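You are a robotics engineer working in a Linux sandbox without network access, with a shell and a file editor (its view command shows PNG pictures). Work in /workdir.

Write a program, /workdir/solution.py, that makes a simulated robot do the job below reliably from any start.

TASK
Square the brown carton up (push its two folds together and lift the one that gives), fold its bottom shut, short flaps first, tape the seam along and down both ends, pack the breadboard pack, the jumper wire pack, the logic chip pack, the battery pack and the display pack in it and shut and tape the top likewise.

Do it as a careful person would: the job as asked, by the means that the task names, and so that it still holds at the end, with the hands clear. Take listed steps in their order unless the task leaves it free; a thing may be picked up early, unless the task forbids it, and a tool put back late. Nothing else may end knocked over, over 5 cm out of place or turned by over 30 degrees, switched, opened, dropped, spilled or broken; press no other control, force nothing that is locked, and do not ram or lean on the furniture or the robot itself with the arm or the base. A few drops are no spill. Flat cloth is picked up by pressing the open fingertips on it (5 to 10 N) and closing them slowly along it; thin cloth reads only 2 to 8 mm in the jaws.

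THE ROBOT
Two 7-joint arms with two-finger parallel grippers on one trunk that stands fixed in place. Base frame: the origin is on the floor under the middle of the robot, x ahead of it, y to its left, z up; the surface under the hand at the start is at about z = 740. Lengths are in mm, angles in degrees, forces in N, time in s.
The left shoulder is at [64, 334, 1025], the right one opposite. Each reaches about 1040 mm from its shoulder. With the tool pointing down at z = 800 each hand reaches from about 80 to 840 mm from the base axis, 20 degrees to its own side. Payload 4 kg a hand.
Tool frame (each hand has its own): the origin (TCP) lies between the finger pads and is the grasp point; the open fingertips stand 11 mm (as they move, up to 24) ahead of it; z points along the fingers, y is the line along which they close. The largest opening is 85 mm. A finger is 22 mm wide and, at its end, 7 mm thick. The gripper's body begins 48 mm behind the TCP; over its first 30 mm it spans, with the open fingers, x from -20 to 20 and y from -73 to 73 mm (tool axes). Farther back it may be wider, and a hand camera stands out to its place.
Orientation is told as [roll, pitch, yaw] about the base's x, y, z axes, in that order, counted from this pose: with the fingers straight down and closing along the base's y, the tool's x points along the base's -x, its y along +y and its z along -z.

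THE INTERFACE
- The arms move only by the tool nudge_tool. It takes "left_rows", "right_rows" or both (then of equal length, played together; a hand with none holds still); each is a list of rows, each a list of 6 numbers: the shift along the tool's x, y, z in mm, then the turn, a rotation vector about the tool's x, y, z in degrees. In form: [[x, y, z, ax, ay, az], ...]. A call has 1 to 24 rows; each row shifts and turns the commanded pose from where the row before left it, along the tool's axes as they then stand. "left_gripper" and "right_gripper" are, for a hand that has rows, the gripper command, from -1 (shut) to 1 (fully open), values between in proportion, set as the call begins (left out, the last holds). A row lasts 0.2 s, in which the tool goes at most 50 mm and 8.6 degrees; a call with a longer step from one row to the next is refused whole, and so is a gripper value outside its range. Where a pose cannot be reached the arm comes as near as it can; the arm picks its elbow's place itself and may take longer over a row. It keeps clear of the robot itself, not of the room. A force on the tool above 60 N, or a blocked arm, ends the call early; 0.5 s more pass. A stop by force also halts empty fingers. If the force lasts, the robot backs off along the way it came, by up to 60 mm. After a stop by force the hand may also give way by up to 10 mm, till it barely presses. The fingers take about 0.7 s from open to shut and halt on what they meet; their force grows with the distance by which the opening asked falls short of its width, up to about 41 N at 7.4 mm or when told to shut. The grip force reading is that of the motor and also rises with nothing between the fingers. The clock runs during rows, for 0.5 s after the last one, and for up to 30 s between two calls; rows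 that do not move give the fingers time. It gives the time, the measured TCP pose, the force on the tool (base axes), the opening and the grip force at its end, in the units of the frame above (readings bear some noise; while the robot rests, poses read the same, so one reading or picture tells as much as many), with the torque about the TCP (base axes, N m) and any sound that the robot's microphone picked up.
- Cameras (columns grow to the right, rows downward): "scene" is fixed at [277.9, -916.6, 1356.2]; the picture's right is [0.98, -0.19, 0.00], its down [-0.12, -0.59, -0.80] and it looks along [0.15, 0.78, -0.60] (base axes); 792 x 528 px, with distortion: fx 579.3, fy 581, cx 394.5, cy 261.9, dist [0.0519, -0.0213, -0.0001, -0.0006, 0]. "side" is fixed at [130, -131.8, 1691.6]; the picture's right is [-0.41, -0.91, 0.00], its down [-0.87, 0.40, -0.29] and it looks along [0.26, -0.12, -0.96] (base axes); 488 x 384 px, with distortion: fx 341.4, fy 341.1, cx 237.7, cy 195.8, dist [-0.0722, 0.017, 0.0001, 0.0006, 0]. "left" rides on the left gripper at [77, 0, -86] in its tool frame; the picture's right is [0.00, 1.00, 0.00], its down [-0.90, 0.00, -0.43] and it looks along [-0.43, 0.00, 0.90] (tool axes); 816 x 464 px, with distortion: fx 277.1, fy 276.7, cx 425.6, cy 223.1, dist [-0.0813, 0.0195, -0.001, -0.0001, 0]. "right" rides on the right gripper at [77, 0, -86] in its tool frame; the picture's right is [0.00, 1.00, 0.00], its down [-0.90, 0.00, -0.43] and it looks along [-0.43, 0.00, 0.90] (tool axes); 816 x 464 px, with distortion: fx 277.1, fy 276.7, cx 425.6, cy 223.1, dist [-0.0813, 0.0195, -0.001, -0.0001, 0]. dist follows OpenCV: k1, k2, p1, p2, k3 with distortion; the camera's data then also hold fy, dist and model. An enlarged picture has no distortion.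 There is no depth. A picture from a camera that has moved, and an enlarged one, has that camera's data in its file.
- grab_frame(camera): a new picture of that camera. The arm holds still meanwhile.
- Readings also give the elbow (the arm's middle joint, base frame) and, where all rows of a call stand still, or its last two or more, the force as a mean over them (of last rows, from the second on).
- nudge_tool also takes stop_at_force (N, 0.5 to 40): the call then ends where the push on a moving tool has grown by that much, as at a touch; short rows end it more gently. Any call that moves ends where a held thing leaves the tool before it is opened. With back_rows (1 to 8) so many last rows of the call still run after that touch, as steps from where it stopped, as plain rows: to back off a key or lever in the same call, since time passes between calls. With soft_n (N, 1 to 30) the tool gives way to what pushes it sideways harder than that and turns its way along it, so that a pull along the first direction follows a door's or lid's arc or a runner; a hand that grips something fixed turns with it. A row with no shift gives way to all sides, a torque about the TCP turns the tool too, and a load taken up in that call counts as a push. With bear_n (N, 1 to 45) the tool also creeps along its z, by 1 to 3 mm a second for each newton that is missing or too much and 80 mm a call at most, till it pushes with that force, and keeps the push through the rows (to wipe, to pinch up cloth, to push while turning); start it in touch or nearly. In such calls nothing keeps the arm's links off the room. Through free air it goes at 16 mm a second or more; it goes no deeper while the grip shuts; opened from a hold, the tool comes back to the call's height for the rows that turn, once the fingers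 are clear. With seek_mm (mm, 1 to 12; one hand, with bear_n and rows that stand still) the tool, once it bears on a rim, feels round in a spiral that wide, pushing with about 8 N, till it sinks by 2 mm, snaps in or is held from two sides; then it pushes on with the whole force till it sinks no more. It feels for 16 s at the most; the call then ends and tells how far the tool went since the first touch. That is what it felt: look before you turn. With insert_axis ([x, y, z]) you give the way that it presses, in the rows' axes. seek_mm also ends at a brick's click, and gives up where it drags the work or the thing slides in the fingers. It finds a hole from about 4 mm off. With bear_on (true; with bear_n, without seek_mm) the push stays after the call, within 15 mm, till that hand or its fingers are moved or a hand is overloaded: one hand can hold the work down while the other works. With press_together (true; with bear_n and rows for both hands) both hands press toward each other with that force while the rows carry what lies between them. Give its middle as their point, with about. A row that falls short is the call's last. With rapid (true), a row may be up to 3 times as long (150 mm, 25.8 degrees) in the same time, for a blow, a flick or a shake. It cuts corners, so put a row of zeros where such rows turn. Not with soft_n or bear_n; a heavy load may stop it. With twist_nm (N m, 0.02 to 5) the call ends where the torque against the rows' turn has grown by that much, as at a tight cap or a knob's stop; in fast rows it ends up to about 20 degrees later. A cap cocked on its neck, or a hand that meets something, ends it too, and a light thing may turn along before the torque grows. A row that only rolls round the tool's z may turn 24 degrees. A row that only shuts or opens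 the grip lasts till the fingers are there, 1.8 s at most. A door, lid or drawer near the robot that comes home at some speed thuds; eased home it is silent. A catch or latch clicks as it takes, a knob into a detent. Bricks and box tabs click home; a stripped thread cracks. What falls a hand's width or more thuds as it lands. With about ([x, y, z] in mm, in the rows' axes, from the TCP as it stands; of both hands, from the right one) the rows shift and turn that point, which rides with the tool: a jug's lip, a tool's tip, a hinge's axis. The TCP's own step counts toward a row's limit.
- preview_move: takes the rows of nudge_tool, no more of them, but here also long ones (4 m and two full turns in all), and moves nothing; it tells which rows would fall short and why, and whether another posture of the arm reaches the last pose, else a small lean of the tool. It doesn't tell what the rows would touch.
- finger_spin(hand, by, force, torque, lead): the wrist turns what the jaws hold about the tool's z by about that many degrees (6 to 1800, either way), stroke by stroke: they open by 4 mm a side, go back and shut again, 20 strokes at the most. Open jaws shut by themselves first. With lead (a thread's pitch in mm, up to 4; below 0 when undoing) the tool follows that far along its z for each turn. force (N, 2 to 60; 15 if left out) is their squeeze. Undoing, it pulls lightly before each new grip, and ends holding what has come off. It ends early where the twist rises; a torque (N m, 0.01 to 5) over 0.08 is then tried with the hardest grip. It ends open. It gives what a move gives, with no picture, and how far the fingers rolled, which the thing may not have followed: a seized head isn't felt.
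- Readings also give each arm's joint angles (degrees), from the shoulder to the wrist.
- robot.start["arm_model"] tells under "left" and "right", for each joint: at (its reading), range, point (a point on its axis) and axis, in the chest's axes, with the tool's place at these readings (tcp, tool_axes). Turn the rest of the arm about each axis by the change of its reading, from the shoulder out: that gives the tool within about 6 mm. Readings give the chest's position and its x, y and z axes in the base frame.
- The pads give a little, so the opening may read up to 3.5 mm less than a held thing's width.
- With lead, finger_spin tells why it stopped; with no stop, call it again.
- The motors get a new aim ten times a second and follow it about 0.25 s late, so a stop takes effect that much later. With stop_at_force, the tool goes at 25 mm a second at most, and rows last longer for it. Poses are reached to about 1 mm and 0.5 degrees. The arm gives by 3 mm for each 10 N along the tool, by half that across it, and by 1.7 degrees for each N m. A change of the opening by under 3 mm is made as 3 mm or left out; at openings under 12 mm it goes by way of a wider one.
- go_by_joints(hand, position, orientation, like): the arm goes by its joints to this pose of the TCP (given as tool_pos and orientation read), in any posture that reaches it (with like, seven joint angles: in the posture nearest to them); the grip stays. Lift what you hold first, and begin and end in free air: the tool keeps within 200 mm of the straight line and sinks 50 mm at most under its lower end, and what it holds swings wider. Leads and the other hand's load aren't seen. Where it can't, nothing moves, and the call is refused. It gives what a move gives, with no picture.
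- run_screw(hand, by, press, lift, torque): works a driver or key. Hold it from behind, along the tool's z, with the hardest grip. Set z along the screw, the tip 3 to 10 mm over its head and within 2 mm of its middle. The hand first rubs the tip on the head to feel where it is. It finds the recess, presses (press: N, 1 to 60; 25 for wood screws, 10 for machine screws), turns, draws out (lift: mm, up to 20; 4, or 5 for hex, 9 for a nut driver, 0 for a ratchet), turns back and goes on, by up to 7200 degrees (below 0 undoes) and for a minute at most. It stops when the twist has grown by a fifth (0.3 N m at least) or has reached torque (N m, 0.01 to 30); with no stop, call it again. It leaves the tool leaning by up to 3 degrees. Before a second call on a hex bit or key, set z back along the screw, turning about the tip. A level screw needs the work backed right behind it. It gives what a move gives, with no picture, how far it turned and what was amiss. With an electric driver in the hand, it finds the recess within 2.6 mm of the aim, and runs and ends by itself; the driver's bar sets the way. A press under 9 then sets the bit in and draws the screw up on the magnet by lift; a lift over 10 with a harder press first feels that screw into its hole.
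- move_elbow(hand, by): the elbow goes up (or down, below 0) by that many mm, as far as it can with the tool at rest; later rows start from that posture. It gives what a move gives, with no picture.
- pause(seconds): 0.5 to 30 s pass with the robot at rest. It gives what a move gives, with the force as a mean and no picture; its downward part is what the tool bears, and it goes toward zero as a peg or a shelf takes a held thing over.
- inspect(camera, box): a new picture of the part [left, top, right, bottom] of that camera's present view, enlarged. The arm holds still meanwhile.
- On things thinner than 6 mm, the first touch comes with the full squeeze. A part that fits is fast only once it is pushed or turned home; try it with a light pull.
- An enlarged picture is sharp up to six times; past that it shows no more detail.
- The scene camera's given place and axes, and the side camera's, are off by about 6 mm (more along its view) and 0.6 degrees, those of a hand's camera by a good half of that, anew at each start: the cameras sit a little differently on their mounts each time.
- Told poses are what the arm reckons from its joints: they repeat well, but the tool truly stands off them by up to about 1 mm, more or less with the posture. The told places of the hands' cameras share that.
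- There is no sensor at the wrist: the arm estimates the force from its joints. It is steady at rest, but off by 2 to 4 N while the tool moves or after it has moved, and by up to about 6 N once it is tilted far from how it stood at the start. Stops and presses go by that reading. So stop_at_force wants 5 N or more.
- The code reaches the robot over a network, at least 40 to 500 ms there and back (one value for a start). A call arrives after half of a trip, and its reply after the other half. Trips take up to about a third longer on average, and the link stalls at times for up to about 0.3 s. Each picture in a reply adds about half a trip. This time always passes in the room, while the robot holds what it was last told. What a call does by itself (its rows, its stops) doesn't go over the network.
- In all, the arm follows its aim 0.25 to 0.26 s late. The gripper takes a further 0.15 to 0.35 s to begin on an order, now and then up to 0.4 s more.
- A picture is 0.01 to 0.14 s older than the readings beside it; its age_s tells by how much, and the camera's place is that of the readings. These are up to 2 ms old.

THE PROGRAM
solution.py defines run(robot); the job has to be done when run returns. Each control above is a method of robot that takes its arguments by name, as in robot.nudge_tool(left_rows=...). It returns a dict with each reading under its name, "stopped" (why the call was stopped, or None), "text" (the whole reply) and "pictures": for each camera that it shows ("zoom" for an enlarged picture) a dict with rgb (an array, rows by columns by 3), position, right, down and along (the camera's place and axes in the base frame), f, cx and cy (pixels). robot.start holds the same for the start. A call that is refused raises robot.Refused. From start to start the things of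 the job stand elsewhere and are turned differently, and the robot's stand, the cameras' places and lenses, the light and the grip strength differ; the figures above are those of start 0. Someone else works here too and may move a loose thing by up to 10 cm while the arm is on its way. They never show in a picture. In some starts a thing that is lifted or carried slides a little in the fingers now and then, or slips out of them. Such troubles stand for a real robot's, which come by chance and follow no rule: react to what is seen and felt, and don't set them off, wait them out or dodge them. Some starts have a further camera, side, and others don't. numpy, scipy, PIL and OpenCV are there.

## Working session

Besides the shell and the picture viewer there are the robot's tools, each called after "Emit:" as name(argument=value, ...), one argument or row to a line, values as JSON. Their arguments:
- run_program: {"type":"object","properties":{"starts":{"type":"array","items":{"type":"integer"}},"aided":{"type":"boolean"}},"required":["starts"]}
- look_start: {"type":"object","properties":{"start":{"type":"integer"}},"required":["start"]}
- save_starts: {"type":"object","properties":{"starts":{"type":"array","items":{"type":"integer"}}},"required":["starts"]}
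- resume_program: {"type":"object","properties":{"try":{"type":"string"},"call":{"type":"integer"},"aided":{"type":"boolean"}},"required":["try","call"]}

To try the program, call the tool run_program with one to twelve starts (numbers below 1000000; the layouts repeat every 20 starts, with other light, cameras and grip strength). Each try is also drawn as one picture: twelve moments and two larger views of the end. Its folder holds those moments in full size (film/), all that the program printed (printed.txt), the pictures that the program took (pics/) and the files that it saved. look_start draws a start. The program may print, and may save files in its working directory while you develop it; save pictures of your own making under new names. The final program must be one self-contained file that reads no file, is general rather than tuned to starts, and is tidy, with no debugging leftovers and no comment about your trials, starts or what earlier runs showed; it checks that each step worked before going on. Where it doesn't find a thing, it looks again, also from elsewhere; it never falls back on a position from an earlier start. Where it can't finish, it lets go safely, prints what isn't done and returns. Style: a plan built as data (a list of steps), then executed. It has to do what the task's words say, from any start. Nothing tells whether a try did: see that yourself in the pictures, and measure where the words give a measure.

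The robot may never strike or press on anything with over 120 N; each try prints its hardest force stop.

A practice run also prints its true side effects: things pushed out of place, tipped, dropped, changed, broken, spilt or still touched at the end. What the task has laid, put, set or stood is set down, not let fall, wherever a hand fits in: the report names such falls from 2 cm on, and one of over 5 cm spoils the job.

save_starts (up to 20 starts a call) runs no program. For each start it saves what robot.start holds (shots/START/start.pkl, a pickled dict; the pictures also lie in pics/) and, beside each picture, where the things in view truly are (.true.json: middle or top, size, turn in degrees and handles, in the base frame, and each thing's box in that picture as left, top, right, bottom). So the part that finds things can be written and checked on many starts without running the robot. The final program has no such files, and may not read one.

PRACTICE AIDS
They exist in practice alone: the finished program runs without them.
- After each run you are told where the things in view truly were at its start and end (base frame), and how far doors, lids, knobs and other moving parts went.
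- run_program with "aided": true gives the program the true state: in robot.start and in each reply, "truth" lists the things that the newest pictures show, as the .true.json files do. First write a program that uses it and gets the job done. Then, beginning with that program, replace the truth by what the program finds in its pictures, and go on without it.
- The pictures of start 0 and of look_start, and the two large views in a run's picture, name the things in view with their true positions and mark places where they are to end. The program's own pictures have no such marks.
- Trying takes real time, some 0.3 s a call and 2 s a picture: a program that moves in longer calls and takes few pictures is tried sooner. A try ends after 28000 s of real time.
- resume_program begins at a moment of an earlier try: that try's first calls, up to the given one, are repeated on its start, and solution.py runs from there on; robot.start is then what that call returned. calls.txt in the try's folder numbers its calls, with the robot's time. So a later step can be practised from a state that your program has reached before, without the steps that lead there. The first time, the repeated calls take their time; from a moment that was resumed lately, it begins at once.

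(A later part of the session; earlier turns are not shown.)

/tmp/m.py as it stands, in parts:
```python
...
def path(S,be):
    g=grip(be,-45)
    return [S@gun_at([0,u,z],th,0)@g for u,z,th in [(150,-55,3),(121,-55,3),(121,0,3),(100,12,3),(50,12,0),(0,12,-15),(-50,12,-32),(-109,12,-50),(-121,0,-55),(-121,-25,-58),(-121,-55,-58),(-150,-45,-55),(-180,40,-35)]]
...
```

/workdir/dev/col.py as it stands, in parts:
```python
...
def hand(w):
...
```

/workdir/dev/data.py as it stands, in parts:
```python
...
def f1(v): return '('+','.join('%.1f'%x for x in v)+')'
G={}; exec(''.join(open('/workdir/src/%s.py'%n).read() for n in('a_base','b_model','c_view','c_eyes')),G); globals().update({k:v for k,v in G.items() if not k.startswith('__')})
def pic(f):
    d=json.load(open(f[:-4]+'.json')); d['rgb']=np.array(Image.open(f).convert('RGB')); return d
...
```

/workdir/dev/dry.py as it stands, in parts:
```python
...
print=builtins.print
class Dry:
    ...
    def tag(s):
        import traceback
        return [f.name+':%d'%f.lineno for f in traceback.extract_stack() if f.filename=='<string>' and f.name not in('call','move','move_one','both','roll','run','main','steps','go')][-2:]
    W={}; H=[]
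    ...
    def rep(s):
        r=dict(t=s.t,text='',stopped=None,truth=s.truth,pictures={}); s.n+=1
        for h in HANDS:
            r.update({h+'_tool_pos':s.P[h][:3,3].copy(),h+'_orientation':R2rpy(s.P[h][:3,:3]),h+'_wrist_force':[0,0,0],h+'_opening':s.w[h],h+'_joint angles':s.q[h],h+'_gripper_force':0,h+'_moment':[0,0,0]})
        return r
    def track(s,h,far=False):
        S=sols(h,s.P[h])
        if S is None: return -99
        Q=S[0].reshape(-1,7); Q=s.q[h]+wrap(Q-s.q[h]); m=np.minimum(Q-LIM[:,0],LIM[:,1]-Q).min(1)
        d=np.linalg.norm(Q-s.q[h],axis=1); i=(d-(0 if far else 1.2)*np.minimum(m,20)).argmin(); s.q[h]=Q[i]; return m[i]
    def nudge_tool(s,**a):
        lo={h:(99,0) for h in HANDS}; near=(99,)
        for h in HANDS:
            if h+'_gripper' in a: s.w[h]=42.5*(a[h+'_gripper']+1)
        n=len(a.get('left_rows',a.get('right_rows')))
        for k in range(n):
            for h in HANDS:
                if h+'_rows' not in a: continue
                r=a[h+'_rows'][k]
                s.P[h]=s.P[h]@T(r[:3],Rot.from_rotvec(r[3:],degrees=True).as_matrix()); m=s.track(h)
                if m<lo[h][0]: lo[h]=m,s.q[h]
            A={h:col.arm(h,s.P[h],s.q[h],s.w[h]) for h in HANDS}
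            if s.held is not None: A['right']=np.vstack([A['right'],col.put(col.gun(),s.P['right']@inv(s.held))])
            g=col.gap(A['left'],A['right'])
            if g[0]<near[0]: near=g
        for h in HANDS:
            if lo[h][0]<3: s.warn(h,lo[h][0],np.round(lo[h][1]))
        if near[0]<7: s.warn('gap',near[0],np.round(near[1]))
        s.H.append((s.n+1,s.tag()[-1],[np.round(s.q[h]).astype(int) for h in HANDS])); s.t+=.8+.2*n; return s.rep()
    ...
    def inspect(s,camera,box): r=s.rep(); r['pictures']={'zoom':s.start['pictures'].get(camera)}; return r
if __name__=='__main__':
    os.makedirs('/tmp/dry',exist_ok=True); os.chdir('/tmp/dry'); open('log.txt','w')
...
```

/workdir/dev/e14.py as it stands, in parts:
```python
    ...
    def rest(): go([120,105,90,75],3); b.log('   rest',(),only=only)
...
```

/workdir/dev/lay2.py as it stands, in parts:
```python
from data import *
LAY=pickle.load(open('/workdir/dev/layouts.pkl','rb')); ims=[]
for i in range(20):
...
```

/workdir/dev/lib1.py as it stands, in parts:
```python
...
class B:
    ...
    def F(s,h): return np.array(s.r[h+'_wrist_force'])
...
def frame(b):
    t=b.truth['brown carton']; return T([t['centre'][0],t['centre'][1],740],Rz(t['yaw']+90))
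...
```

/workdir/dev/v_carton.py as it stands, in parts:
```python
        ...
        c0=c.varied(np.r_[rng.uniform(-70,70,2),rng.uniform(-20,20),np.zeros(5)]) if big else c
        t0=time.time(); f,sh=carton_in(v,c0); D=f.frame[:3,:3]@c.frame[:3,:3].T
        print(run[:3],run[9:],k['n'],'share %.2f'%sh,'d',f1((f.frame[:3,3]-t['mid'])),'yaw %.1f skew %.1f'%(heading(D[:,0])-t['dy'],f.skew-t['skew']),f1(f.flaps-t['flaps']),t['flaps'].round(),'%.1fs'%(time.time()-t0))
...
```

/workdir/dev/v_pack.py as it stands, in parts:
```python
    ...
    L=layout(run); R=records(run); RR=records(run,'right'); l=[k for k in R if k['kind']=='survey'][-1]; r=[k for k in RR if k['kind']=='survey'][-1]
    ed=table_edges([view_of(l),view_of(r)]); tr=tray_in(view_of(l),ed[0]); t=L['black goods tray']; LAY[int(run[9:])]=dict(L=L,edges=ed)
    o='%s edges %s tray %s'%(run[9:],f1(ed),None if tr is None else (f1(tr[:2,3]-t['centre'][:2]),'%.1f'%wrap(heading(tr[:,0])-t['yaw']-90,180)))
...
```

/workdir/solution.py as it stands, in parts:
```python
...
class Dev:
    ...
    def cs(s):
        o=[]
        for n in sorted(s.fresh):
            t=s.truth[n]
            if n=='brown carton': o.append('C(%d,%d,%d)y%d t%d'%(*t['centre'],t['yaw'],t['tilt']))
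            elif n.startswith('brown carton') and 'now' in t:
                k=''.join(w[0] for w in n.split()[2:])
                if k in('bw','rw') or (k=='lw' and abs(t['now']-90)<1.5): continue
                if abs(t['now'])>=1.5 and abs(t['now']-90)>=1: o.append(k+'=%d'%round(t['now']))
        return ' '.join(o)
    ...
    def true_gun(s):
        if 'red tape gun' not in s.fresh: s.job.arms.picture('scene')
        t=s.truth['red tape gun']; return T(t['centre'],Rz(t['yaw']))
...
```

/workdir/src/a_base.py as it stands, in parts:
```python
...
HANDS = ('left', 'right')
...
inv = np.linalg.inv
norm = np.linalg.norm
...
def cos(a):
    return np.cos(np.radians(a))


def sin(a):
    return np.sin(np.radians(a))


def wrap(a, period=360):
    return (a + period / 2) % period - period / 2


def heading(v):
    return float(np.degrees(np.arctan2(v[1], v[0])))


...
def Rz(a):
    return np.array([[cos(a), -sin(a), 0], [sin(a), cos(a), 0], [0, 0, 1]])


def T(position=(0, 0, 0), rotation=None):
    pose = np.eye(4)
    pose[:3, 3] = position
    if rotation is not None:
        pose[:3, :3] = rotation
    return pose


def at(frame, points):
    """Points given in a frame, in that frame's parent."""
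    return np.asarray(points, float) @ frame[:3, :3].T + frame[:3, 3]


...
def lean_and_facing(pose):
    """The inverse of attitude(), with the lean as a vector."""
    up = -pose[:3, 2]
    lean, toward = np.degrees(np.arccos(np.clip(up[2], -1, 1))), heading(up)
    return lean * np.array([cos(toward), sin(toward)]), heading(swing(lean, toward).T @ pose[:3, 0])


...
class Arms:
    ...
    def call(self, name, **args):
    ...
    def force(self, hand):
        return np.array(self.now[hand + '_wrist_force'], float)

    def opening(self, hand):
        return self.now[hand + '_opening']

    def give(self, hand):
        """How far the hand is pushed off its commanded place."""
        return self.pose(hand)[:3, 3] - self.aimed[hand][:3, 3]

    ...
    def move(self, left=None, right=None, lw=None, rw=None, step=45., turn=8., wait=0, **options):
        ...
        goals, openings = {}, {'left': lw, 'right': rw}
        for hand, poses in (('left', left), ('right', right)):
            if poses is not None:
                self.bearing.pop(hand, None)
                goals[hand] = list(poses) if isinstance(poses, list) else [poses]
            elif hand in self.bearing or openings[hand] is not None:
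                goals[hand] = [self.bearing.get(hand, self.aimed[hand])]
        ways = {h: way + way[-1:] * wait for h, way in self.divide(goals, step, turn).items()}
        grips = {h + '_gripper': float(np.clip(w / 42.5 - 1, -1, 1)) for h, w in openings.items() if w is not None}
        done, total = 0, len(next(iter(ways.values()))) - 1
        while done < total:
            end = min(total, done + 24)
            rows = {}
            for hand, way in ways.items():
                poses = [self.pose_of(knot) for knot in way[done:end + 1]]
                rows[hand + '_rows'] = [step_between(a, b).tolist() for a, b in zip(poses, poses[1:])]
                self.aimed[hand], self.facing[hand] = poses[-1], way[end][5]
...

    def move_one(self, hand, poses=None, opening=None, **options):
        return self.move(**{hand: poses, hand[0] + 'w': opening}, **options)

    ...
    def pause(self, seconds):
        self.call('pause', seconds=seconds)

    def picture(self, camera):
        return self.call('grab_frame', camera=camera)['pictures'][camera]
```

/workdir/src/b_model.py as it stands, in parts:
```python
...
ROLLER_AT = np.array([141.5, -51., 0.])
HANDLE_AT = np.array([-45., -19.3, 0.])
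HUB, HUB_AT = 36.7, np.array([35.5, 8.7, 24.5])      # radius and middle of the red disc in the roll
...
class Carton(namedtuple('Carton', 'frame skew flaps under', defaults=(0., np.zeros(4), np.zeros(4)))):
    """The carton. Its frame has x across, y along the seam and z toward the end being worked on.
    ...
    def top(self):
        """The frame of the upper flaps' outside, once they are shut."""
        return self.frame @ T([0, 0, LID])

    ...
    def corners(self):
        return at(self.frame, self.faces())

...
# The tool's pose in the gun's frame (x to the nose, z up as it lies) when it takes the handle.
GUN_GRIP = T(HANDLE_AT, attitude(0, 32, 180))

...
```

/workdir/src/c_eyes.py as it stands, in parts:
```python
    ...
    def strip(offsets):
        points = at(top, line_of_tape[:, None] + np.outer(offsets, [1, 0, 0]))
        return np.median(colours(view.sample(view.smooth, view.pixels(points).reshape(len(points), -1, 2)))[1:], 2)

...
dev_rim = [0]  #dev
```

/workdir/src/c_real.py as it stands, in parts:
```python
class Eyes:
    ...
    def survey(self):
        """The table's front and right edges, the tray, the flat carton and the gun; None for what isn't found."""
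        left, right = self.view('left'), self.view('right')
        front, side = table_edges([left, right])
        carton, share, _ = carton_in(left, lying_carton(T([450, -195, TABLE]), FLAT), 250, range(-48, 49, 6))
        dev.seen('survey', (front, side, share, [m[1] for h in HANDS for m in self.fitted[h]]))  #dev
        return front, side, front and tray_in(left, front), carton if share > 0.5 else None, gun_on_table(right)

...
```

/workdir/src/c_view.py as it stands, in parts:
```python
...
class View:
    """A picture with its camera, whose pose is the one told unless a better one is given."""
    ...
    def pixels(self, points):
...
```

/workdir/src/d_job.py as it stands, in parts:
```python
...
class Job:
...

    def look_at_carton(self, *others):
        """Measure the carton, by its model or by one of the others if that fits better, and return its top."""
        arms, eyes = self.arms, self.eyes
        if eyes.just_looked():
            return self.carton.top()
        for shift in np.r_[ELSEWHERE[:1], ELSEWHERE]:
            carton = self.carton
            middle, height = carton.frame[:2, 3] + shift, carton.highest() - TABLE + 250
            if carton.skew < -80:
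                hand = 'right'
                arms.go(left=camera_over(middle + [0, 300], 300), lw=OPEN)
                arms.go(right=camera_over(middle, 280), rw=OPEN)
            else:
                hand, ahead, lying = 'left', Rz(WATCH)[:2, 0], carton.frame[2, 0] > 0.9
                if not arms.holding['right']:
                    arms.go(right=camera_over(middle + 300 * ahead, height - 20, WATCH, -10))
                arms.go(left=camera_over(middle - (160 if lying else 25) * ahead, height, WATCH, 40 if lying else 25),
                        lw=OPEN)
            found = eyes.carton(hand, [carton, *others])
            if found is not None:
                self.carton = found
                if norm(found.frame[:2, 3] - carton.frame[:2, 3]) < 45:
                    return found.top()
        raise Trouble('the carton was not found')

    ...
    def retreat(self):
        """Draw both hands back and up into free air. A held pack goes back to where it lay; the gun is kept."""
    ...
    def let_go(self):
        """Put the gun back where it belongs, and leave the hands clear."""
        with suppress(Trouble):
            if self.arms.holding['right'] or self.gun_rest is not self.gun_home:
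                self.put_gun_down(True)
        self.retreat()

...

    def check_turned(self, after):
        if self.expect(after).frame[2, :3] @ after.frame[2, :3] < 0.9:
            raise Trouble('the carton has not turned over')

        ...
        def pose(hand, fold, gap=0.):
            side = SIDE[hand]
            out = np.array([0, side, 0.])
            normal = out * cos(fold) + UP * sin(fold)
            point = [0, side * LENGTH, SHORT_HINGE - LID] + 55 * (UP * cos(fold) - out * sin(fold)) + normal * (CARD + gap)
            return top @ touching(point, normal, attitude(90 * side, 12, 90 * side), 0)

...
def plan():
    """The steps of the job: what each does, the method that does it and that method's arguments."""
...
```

```bash
cd /workdir && sed -i 's/t0=time.time(); f,sh=carton_in/t0=time.time(); f,sh,_=carton_in/' dev/v_carton.py && cat > src/z_dev.py <<'EOF'
import pickle, copy, traceback
np.set_printoptions(precision=1, suppress=True, linewidth=170)
def f1(v): return '('+','.join('%.1f'%x for x in v)+')'
class Dev:
    dry=False
    def __init__(s): s.n=0; s.truth={}; s.fresh=set(); s.static={}; s.kept=[]; s.end='bottom'; s.zooms=True; s.lastq={}; s.first=0; s.last=99; s.k=0; s.pics=0
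    def log(s,*a):
        with open('log.txt','a') as f: f.write(' '.join(str(x) for x in a)+'\n')
    def eat(s,r):
        s.fresh=set()
        for t in r.get('truth',[]) or []: s.truth[t['name']]=t; s.fresh.add(t['name'])
    def called(s,arms,name,r):
        s.n+=1; s.eat(r)
        if name=='grab_frame':
            s.pics+=1; s.lastpic=list(r['pictures'])[0]
            if s.lastpic!='scene': s.handnow={k:v for k,v in r.items() if k not in('pictures','truth','arm_model','text')}; s.handtruth={n:s.truth[n] for n in s.fresh}; s.handpic=(s.n,s.lastpic)
        if name in('nudge_tool','go_by_joints') and not s.dry:
            for h in HANDS:
                q=np.array(r[h+'_joint angles']); print(s.n,h[0],*q.round().astype(int),file=open('joints.txt','a')); m=min((np.array([175,126,175,145,175,117,175])-abs(q)).min(),q[3]-2)
                if (m<4 or q[5]<0) and norm(q-s.lastq.get(h,0))>40: s.log('  J#%d'%s.n,h,q.round().astype(int)); s.lastq[h]=q
        for l in r['text'].split('\n'):
            k=l.split(':')[0]
            if l and not any(k.endswith(x) for x in ('tool_pos','orientation','wrist_force','moment','opening','gripper_force','joint angles','elbow','chest position','chest axes','mean force','stops so far',"tool's z of")) and k!='t' and name in('nudge_tool','go_by_joints','pause'):
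                s.log('  TXT#%d'%s.n,l[:200].replace("the force on the tool changed by as much as was asked; the commanded pose now lies on the row's line, as far along as the tool got",'touch'))
    def cs(s):
        o=[]
        for n in sorted(s.fresh):
            t=s.truth[n]
            if n=='brown carton': o.append('C(%d,%d,%d)y%d t%d'%(*t['centre'],t['yaw'],t['tilt']))
            elif n.startswith('brown carton') and 'now' in t:
                k=''.join(w[0] for w in n.split()[2:])
                if k in('bw','rw') or (k=='lw' and abs(t['now']-90)<1.5): continue
                if abs(t['now'])>=1.5 and abs(t['now']-90)>=1: o.append(k+'=%d'%round(t['now']))
        return ' '.join(o)
    def note(s,tag,*extra):
        if s.dry: return
        a=s.job.arms; R=s.job.carton.frame[:3,:3].T if s.job.carton is not None and s.job.carton.frame[2,2]>.9 else np.eye(3)
        o='%s #%d t%.0f'%(tag,s.n,a.now['t'])
        for h in HANDS: o+=' |%s d%s F%s w%.0f'%(h[0],f1(R@a.give(h)),'('+','.join('%.0f'%x for x in R@a.force(h))+')',a.opening(h))
        if a.holding['right']: o+=' M%.2f'%(R@a.now['right_moment'])[0]
        s.log(o,'|',s.cs(),*extra)
    def zoom(s,top,size=480,c='scene'):
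        if s.dry or not s.zooms: return
        a=s.job.arms; pic=s.job.eyes.scene; z=norm(top[:3,3]-pic.pose[:3,3]); u,v=pic.pixels(top[:3,3])[0]; w=size/z*pic.lens[0,0]/2
        W,H=pic.size; hh=w*H/W
        u=np.clip(u,min(w,W/2),max(W-w,W/2)); v=np.clip(v,min(hh,H/2),max(H-hh,H/2))
        a.call('inspect',camera=c,box=[int(max(0,u-w)),int(max(0,v-hh)),int(min(W,u+w)),int(min(H,v+hh))])
    def seen(s,kind,x):
        T_=s.handtruth; o=''
        if kind=='carton':
            guesses,fits,best=x; c=fits[best][0]; x=([tuple(g) for g in guesses],[(tuple(f[0]),*f[1:]) for f in fits],best)
            o='%d of %s'%(best,' '.join('%.2f/%.2f'%f[1:] for f in fits))+' at %s yaw %.1f moved %s skew %.1f flaps %s'%(f1(c.frame[:2,3]),heading(c.frame[:3,1])-90 if abs(c.frame[2,1])<.5 else heading(c.frame[:3,0]),f1((c.frame-guesses[0].frame)[:2,3]),c.skew,c.flaps.round())
            W=[T_.get(n) for n in('brown carton','brown carton back wall','brown carton left wall','brown carton right wall')]
            for a,b in (W[:2],W[2:]):
                if a and b: o+=' err %s'%f1(c.frame[:3,3]-np.add(a['centre'],b['centre'])/2); break
        elif kind=='gun':
            t=T_.get('red tape gun'); o='None' if x is None else f1(x[:2,3])+' %.0f'%heading(x[:3,0])+(' err %s %.1f'%(f1(x[:2,3]-t['centre'][:2]),heading(x[:3,0])-t['yaw']) if t else '')
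        elif kind=='grip': o='None' if x[1] is None else f1(at(GUN_GRIP@inv(x[1]),ROLLER_AT)-ROLLER_AT)+' lean %.1f'%norm(lean_and_facing(x[1])[0])
        elif kind=='pack':
            t=T_.get(x[0]); f=x[2]; o=x[0][:5]+(' None' if f is None else ' %s off %s'%(f1(f[:3,3]),f1(f[:3,3]-x[1]))+(' err %s %.1f'%(f1(f[:3,3]-t['centre']),wrap(heading(f[:3,0])-t['yaw']-90,180)) if t else ''))+' %s'%np.round(dev_rim[1:],2).tolist()
        elif kind=='tape': o='%d %.2f %s'%(x[1],x[2],np.round(dev_rim[1],2).tolist())
        elif kind=='moved':
            if x<40: return
            o=x
        else: o=np.round(np.hstack([np.nan if v is None else v for v in x]),2).tolist()
        s.log('  %s #%d'%(kind,s.n),o)
        s.kept.append(dict(kind=kind,x=x,pic=s.handpic,now=s.handnow,truth=T_,mounts=dict(s.job.eyes.mounts),k=s.k)); pickle.dump(s.kept,open('seen.pkl','wb'))
    def save(s,k):
        j=s.job; d={a:b for a,b in j.__dict__.items() if a not in('arms','eyes','carton')}
        st=dict(job=d,carton=j.carton and tuple(j.carton),holding=j.arms.holding,end=s.end,n=s.n,k=k,eyes={a:b for a,b in j.eyes.__dict__.items() if a in('mounts','fitted')})
        pickle.dump(st,open('state_%d.pkl'%k,'wb'))
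    def load(s,blob):
        import base64,zlib; st=pickle.loads(zlib.decompress(base64.b64decode(blob))); j=s.job; j.__dict__.update(st['job']); j.arms.holding=st['holding']; s.end=st['end']; s.n=st['n']; j.eyes.__dict__.update(st['eyes'])
        if st['carton']: j.carton=Carton(*st['carton'])
        j.eyes.scene=View(j.arms.picture('scene')); s.first=st['k']
    def begin(s,job):
        s.job=job; s.dry=type(job.arms.robot).__name__=='Dry'; s.eat(job.arms.now); setup(job)
    def step(s,k,what):
        if s.first<=k<=s.last:
            s.k=k
            if not s.dry: s.save(k)
            s.log('== %d %s (after call %d, t%.0f)'%(k,what,s.n,s.job.arms.now['t'])); return True
    def trouble(s,e):
        s.log('TROUBLE',e,[f.name+':%d'%f.lineno for f in traceback.extract_tb(e.__traceback__)][1:]); s.note('trouble',s.job.arms.now['left_joint angles'],s.job.arms.now['right_joint angles'])
        if s.dry: raise SystemExit
        s.job.arms.picture('scene')
dev=Dev()
def setup(job): pass
EOF
cat > src/e_run.py <<'EOF'


def carry_out(job, what, method, *arguments):
    """Do one step. After a trouble the hands draw back and the step begins anew. Tells whether it got done."""
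    for attempt in range(TRIES):
        try:
            method(job, *arguments)
            return True
        except Trouble as trouble:
            print('Could not %s: %s.' % (what, trouble))
            dev.trouble(trouble)  #dev
            job.retreat()
    return False


def run(robot):
    job, steps = Job(robot), plan()
    dev.begin(job)  #dev
    for number, step in enumerate(steps):
        if not dev.step(number, step[0]): continue  #dev
        if not carry_out(job, *step):
            job.let_go()
            print('Not done: %s.' % '; '.join(rest[0] for rest in steps[number:]))
            return
    dev.log('DONE t%.0f calls %d pics %d' % (job.arms.now['t'], dev.n, dev.pics))  #dev
    print('The carton is packed, and taped at the bottom and at the top.')
EOF
sed -i 's/^FREE = TABLE + 260 .*/&\nTRIES = 4               # for each step/' src/d_job.py
cat > build <<'EOF'
#!/bin/bash
# build [setup.py]: development build; build final: the clean program
cd /workdir
if [ "$1" = final ]; then cat src/a_base.py src/b_model.py src/c_view.py src/c_eyes.py src/c_real.py src/d_job.py src/e_run.py | grep -v '#dev$' | python3 -c "import sys,re; print(re.sub(r'\n{4,}','\n\n\n',sys.stdin.read()).rstrip())" > solution.py
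else cat src/a_base.py src/b_model.py src/c_view.py src/c_eyes.py src/c_real.py src/d_job.py src/e_run.py src/z_dev.py $1 > solution.py; fi
EOF
cat > res <<'EOF'
#!/usr/bin/env python3
"""res try k [last]: build a solution that resumes at step k of that try"""
import sys,glob,pickle,base64,zlib,os
d=sorted(glob.glob('/workdir/runs/%s'%sys.argv[1]))[0]; k=int(sys.argv[2]); raw=open('%s/state_%d.pkl'%(d,k),'rb').read()
last=sys.argv[3] if len(sys.argv)>3 else '99'
open('/workdir/dev/m_res.py','w').write("def setup(job):\n    dev.load(%r); dev.last=%s\n"%(base64.b64encode(zlib.compress(raw)).decode(),last))
os.system('/workdir/build dev/m_res.py')
print(os.path.basename(d),'call',pickle.loads(raw)['n'])
EOF
cat > dev/dry3.py <<'EOF'
"""dry3.py layouts [code]: the whole job on an ideal robot with ideal eyes; prints the least margins per place in the code"""
import os; os.environ['OMP_NUM_THREADS']=os.environ['OPENBLAS_NUM_THREADS']='1'
from dry import *
import traceback,linecache
SRC=''.join(open('/workdir/src/%s.py'%n).read() for n in('a_base','b_model','c_view','c_eyes','c_real','d_job','e_run','z_dev')); LINES=SRC.split('\n')
LAY=pickle.load(open('/workdir/dev/layouts.pkl','rb'))
def boxgap(S,P,size):
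    q=abs((S[:,:3]-P[:3,3])@P[:3,:3])-np.array(size)/2; d=np.linalg.norm(np.maximum(q,0),axis=1)+np.minimum(q.max(1),0)-S[:,3]; return d.min(),int(d.argmin())
def one(start,code=''):
    os.makedirs('/tmp/dry%d'%start,exist_ok=True); os.chdir('/tmp/dry%d'%start); open('log.txt','w')
    G={'__name__':'sol','print':lambda *a:None}; exec(SRC,G); L=LAY[start]['L']; ed=LAY[start]['edges']; W={}; dev=G['dev']
    def tp(n,off=90): return T(L[n]['centre'],Rz(L[n]['yaw']+off))
    world=dict(gun=tp('red tape gun',0)); tray=tp('black goods tray'); F=tp('brown carton'); F[2,3]=740
    class Eyes:
        def __init__(s,arms): s.arms=arms; s.looked=None
        def survey(s): return ed[0],ed[1],tray,G['lying_carton'](F,-87),world['gun']
        def carton(s,hand,g): s.arms.pause(.5); s.looked=s.arms.now['t']; return g[0]
        def just_looked(s): return s.looked==s.arms.now['t']
        def carton_has_moved(s,c): return False
        def tape(s,*a): return True
        def gun(s,near): world['gun']=near; return near
        def grip(s,g): return T(G['HANDLE_AT'],G['attitude'](0,36,180))
        def pack(s,n,near,reach,tray=None): return tp(n)
        def pack_in_hand(s,n,h): return h
    G['Eyes']=Eyes; exec(code,G)
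    oldmove=G['Arms'].move
    def move(s,*a,**k): rb.free=k.get('step',45)>=45; return oldmove(s,*a,**k)
    G['Arms'].move=move
    def tag():
        fs=[f for f in traceback.extract_stack() if f.filename=='<string>' and f.name not in('call','move','move_one','both','roll','run','carry_out','go','fly','expect','check_turned','<listcomp>')]
        return '%s:%d'%(fs[-1].name,fs[-1].lineno)+('/%d'%dev.k if fs[-1].name in('tumble','look_at_carton') else '')
    def warn(kind,m,lim,info=''):
        if m<lim:
            k=(tag(),kind)
            if k not in W or m<W[k][0]: W[k]=(m,info)
    NH=len(col.hand(50)); fing=np.array([i%14<6 and i<28 for i in range(NH+14)])
    class Dry_(Dry):
        def nudge_tool(s,**a):
            job=dev.job; lastw=dict(s.w)
            for h in HANDS:
                if h+'_gripper' in a: s.w[h]=42.5*(a[h+'_gripper']+1)
                if s.w[h]<1 and s.P[h][2,3]<800 and lastw[h]>30: s.w[h]=22 if h=='right' else lastw[h]-14
            for k in range(len(a.get('left_rows',a.get('right_rows')))):
                moved=False
                for h in HANDS:
                    r=a.get(h+'_rows',[0]*99)[k]
                    if np.any(np.abs(r)>1e-6):
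                        assert np.linalg.norm(r[:3])<=50 and np.linalg.norm(r[3:])<=8.6
                        s.P[h]=s.P[h]@T(r[:3],Rot.from_rotvec(r[3:],degrees=True).as_matrix()); warn(h[0]+'-joint',s.track(h),2,s.q[h].round().astype(int).tolist()); moved=True
                        warn(h[0]+'-flip',s.q[h][5],0)
                s.t+=.2
                if not moved: continue
                A={h:col.arm(h,s.P[h],s.q[h],s.w[h]) for h in HANDS}; B=dict(A)
                if job.arms.holding['right']: B['right']=np.vstack([A['right'],col.put(col.gun(),s.P['right']@inv(job.grip))])
                g=col.gap(B['left'],B['right']); warn('hands',g[0],8,g[1].round().tolist())
                t=tag()
                for h in HANDS:
                    S=B[h]; body=A[h][~fing]
                    warn(h[0]+'-table',(body[:,2]-body[:,3]).min()-740,6)
                    d=(np.cos(np.radians(36))*(ed[0]+340-S[:,0])+np.sin(np.radians(36))*(S[:,2]-740)-S[:,3])+999*((S[:,1]<-400)|(S[:,2]-S[:,3]>1005)); warn(h[0]+'-leaflet',d.min(),0,int(d.argmin()))
                    if 'pack' not in t:
                        warn(h[0]+'-tray',*boxgap(S,tray,(290,180,12))[:1],4)
                    for n,p in G['PACKS'].items():
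                        if n not in job.packed and not('pack' in t and n==[m for m in G['PACKS'] if m not in job.packed][0]): g=boxgap(S,tp(n),p.size); warn(h[0]+'-pack',g[0],4,g[1])
                    if not job.arms.holding['right'] and 'gun' not in t:
                        g=col.gap(S,col.put(col.gun(),world['gun'])); warn(h[0]+'-gun',g[0],10,g[1].round().tolist())
                    if s.free and job.carton is not None and dev.k>1:
                        c=job.carton.corners(); u=np.linspace(0,1,9)[:,None,None,None]; v=np.linspace(0,1,4)[:,None,None]
                        P=(c[:,0]+u*(c[:,1]-c[:,0])+v*(c[:,3]-c[:,0])).reshape(-1,3); g=col.gap(S,np.c_[P,0*P[:,0]]); warn(h[0]+'-carton',g[0],4)
            s.t+=.8; return s.rep()
    Dry_.__name__='Dry'; rb=Dry_(start); rb.G=G
    try: G['run'](rb)
    except SystemExit: pass
    log=open('log.txt').read()
    return start,W,rb.t,log[log.find('TROUBLE'):] if 'TROUBLE' in log else '',dev.job.place
if __name__=='__main__':
    from multiprocessing import Pool
    starts=range(20) if sys.argv[1]=='all' else [int(x) for x in sys.argv[1].split(',')]
    R=Pool(2).starmap(one,[(s,sys.argv[2] if len(sys.argv)>2 else '') for s in starts]); K={}
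    for s,W,t,tr,pl in R:
        if tr: print(s,tr)
        for k,v in W.items(): K.setdefault(k,[]).append((v[0],s,v[1]))
    print('times',[int(r[2]) for r in R])
    for k,v in sorted(K.items(),key=lambda kv:int(kv[0][0].split(':')[1].split('/')[0])):
        v.sort(key=lambda x:x[0]); print(*k,'|',LINES[int(k[0].split(':')[1].split('/')[0])-1].strip()[:38],'|','n=%d'%len(v),' '.join('%d:%.0f'%(s,m) for m,s,i in v[:5]),v[0][2])
EOF
time ./py dev/dry3.py 17,2
```

```text
times [673, 678]
look_at_carton:984/7 l-flip | arms.go(left=camera_over(middle - (160 | n=2 2:-54 17:-45 
look_at_carton:984/8 l-flip | arms.go(left=camera_over(middle - (160 | n=2 17:-10 2:-5 
tumble:1179/2 l-flip | both([(carrier(0, above), 35), (carrie | n=1 17:-82 
tumble:1179/2 l-joint | both([(carrier(0, above), 35), (carrie | n=2 2:-34 17:1 [30, 38, 0, 127, -139, 53, 209]
tumble:1179/8 l-flip | both([(carrier(0, above), 35), (carrie | n=2 17:-88 2:-77 
tumble:1179/8 l-joint | both([(carrier(0, above), 35), (carrie | n=1 17:-1 [17, 50, -49, 146, -7, -74, 91]
tumble:1179/2 r-joint | both([(carrier(0, above), 35), (carrie | n=1 2:-1 [-41, 60, 0, 87, -47, 81, 176]
tumble:1181/2 l-flip | both([(carrier(0), 4), (carrier(0), -9 | n=1 17:-80 
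tumble:1181/8 l-flip | both([(carrier(0), 4), (carrier(0), -9 | n=2 17:-86 2:-77 
tumble:1181/2 l-joint | both([(carrier(0), 4), (carrier(0), -9 | n=1 2:-31 [46, 56, 18, 124, -146, 71, 206]
tumble:1181/2 r-joint | both([(carrier(0), 4), (carrier(0), -9 | n=1 2:-3 [-38, 58, 0, 92, -49, 78, 178]
tumble:1183/2 l-flip | both([(carrier(0, 20), -9)], step=15) | n=1 17:-75 
tumble:1183/8 l-flip | both([(carrier(0, 20), -9)], step=15) | n=2 17:-82 2:-74 
tumble:1183/2 l-joint | both([(carrier(0, 20), -9)], step=15) | n=1 2:-28 [49, 55, 18, 122, -147, 68, 203]
tumble:1183/2 r-joint | both([(carrier(0, 20), -9)], step=15) | n=1 2:-2 [-38, 57, 0, 93, -49, 78, 177]
tumble:1184/2 l-flip | both([(carrier(share, 20), -9) for sha | n=1 17:-65 
tumble:1184/7 l-flip | both([(carrier(share, 20), -9) for sha | n=2 2:-43 17:-33 
tumble:1184/8 l-flip | both([(carrier(share, 20), -9) for sha | n=2 17:-75 2:-69 
tumble:1184/2 l-joint | both([(carrier(share, 20), -9) for sha | n=1 2:-15 [52, 52, 26, 120, -138, 67, 190]
tumble:1186/7 l-flip | both([(carrier(1, 5), -9), (carrier(1) | n=2 2:-43 17:-33 
tumble:1186/8 l-flip | both([(carrier(1, 5), -9), (carrier(1) | n=2 17:-21 2:-13 
tumble:1187/7 l-flip | both([(carrier(1), 3), (carrier(1), 25 | n=2 2:-44 17:-34 
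tumble:1187/8 l-flip | both([(carrier(1), 3), (carrier(1), 25 | n=2 17:-21 2:-13 
tumble:1190/2 r-carton | both([(carrier(1, after.highest() - af | n=1 17:2 
tumble:1190/7 l-flip | both([(carrier(1, after.highest() - af | n=2 2:-48 17:-37 
tumble:1190/7 r-carton | both([(carrier(1, after.highest() - af | n=2 2:2 17:3 
tumble:1190/7 l-carton | both([(carrier(1, after.highest() - af | n=1 17:3 
tumble:1190/8 l-flip | both([(carrier(1, after.highest() - af | n=2 17:-22 2:-13 
tumble:1190/2 r-joint | both([(carrier(1, after.highest() - af | n=1 2:1 [-41, 51, 0, 86, -36, 116, 83]
turn_carton:1226 r-carton | arms.move(right=raised(goal @ pinch, 8 | n=2 2:2 17:3 
fold_long_flaps:1295 l-flip | arms.move(left=[on_edge(max(start, 35) | n=2 17:-6 2:-1 
fold_long_flaps:1299 l-flip | arms.move(left=[on_edge(65, -4), on_ed | n=2 17:-9 2:-6 
fold_long_flaps:1306 l-flip | arms.move(left=[on_edge(90), on_edge(7 | n=2 17:-8 2:-4 
take_pack:1361 l-leaflet | if arms.move(left=around(), step=6, st | n=1 2:-14 35
take_pack:1368 l-leaflet | arms.move(left=raised(around(), 30), s | n=1 2:-8 35
put_gun_down:1415 r-flip | arms.move(right=raised(where @ self.gr | n=1 2:-12 
put_gun_down:1415 r-joint | arms.move(right=raised(where @ self.gr | n=1 2:2 [-82, 70, -82, 143, 121, 55, -76]
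put_gun_down:1418 r-flip | arms.move(right=raised(grip, 15), step | n=1 2:-16 
put_gun_down:1418 r-joint | arms.move(right=raised(grip, 15), step | n=1 2:2 [-80, 74, -78, 143, 127, 57, -78]
put_gun_down:1419 r-flip | arms.move(right=raised(grip, -8), step | n=1 2:-19 
put_gun_down:1419 r-joint | arms.move(right=raised(grip, -8), step | n=1 2:1 [-80, 75, -77, 144, 129, 57, -78]
put_gun_down:1423 r-flip | arms.move(right=[raised(arms.aimed['ri | n=1 2:-15 
put_gun_down:1423 r-joint | arms.move(right=[raised(arms.aimed['ri | n=1 2:2 [-81, 73, -79, 143, 126, 56, -78]
tape_seam:1456 l-carton | arms.move(right=beside(110)) | n=2 17:-16 2:-16 
tape_seam:1457 l-carton | roll((end + 10, 30, -5), (end + 12, 5, | n=2 17:-16 2:-16 
tape_seam:1457 hands | roll((end + 10, 30, -5), (end + 12, 5, | n=1 2:-13 [249.0, -265.0, 1192.0]
tape_seam:1459 hands | roll((end + 8, -TAB, 1), step=25) | n=1 2:-15 [249.0, -265.0, 1192.0]
tape_seam:1461 hands | roll((end - 8, -TAB, 1), step=5, wait= | n=1 2:-15 [249.0, -265.0, 1192.0]
tape_seam:1463 hands | roll((end - 8, -6, 1), step=8) | n=1 2:-14 [249.0, -265.0, 1192.0]
tape_seam:1465 hands | roll((end - 8, 4, 1), (end - 11, 10, 0 | n=1 2:-14 [249.0, -265.0, 1192.0]
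tape_seam:1467 hands | roll((35, 6, -5), step=10) | n=1 2:-3 [249.0, -265.0, 1192.0]
tape_seam:1471 l-flip | arms.move(left=[T(top[:3, :3] @ [-80,  | n=1 2:-9 
tape_seam:1472 l-flip | arms.move(left=anchor(-13), step=8) | n=1 2:-12 
tape_seam:1486 l-flip | arms.move(left=[anchor(10), anchor(90, | n=1 2:-9 
real	0m7.234s
user	0m12.867s
sys	0m0.782s
```

```bash
cd /workdir && ls && ls dev && wc -l src/* 2>/dev/null; cat build
```

```text
build
dev
pics
py
res
runs
shots
solution.py
src
start0
view
col.py
d_job_v1.py
data.py
dry.py
dry2.py
dry3.py
e1.py
e10.py
e11.py
e12.py
e13.py
e14.py
e15.py
e16.py
e17.py
e18.py
e19.py
e2.py
e20.py
e21.py
e3.py
e4.py
e5.py
e6.py
e7.py
e8.py
e9.py
ik3.py
kin.py
kin2.py
last.sh
lay.py
lay2.py
layouts.pkl
lib0.py
lib1.py
m1.py
m2.py
m3.py
m4.py
m_res.py
mg.py
mont.py
mounts.npy
opt1.py
opt2.py
opt3.py
v_carton.py
v_flat.py
v_gun.py
v_gun2.py
v_hyp.py
v_mount.py
v_pack.py
v_pack2.py
v_pack3.py
vt.py
  306 src/a_base.py
  105 src/b_model.py
  265 src/c_eyes.py
   95 src/c_real.py
   25 src/c_truth.py
  137 src/c_view.py
  611 src/d_job.py
   26 src/e_run.py
   88 src/z_dev.py
 1658 total
#!/bin/bash
# build [setup.py]: development build; build final: the clean program
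cd /workdir
if [ "$1" = final ]; then cat src/a_base.py src/b_model.py src/c_view.py src/c_eyes.py src/c_real.py src/d_job.py src/e_run.py | grep -v '#dev$' | python3 -c "import sys,re; print(re.sub(r'\n{4,}','\n\n\n',sys.stdin.read()).rstrip())" > solution.py
else cat src/a_base.py src/b_model.py src/c_view.py src/c_eyes.py src/c_real.py src/d_job.py src/e_run.py src/z_dev.py $1 > solution.py; fi
```

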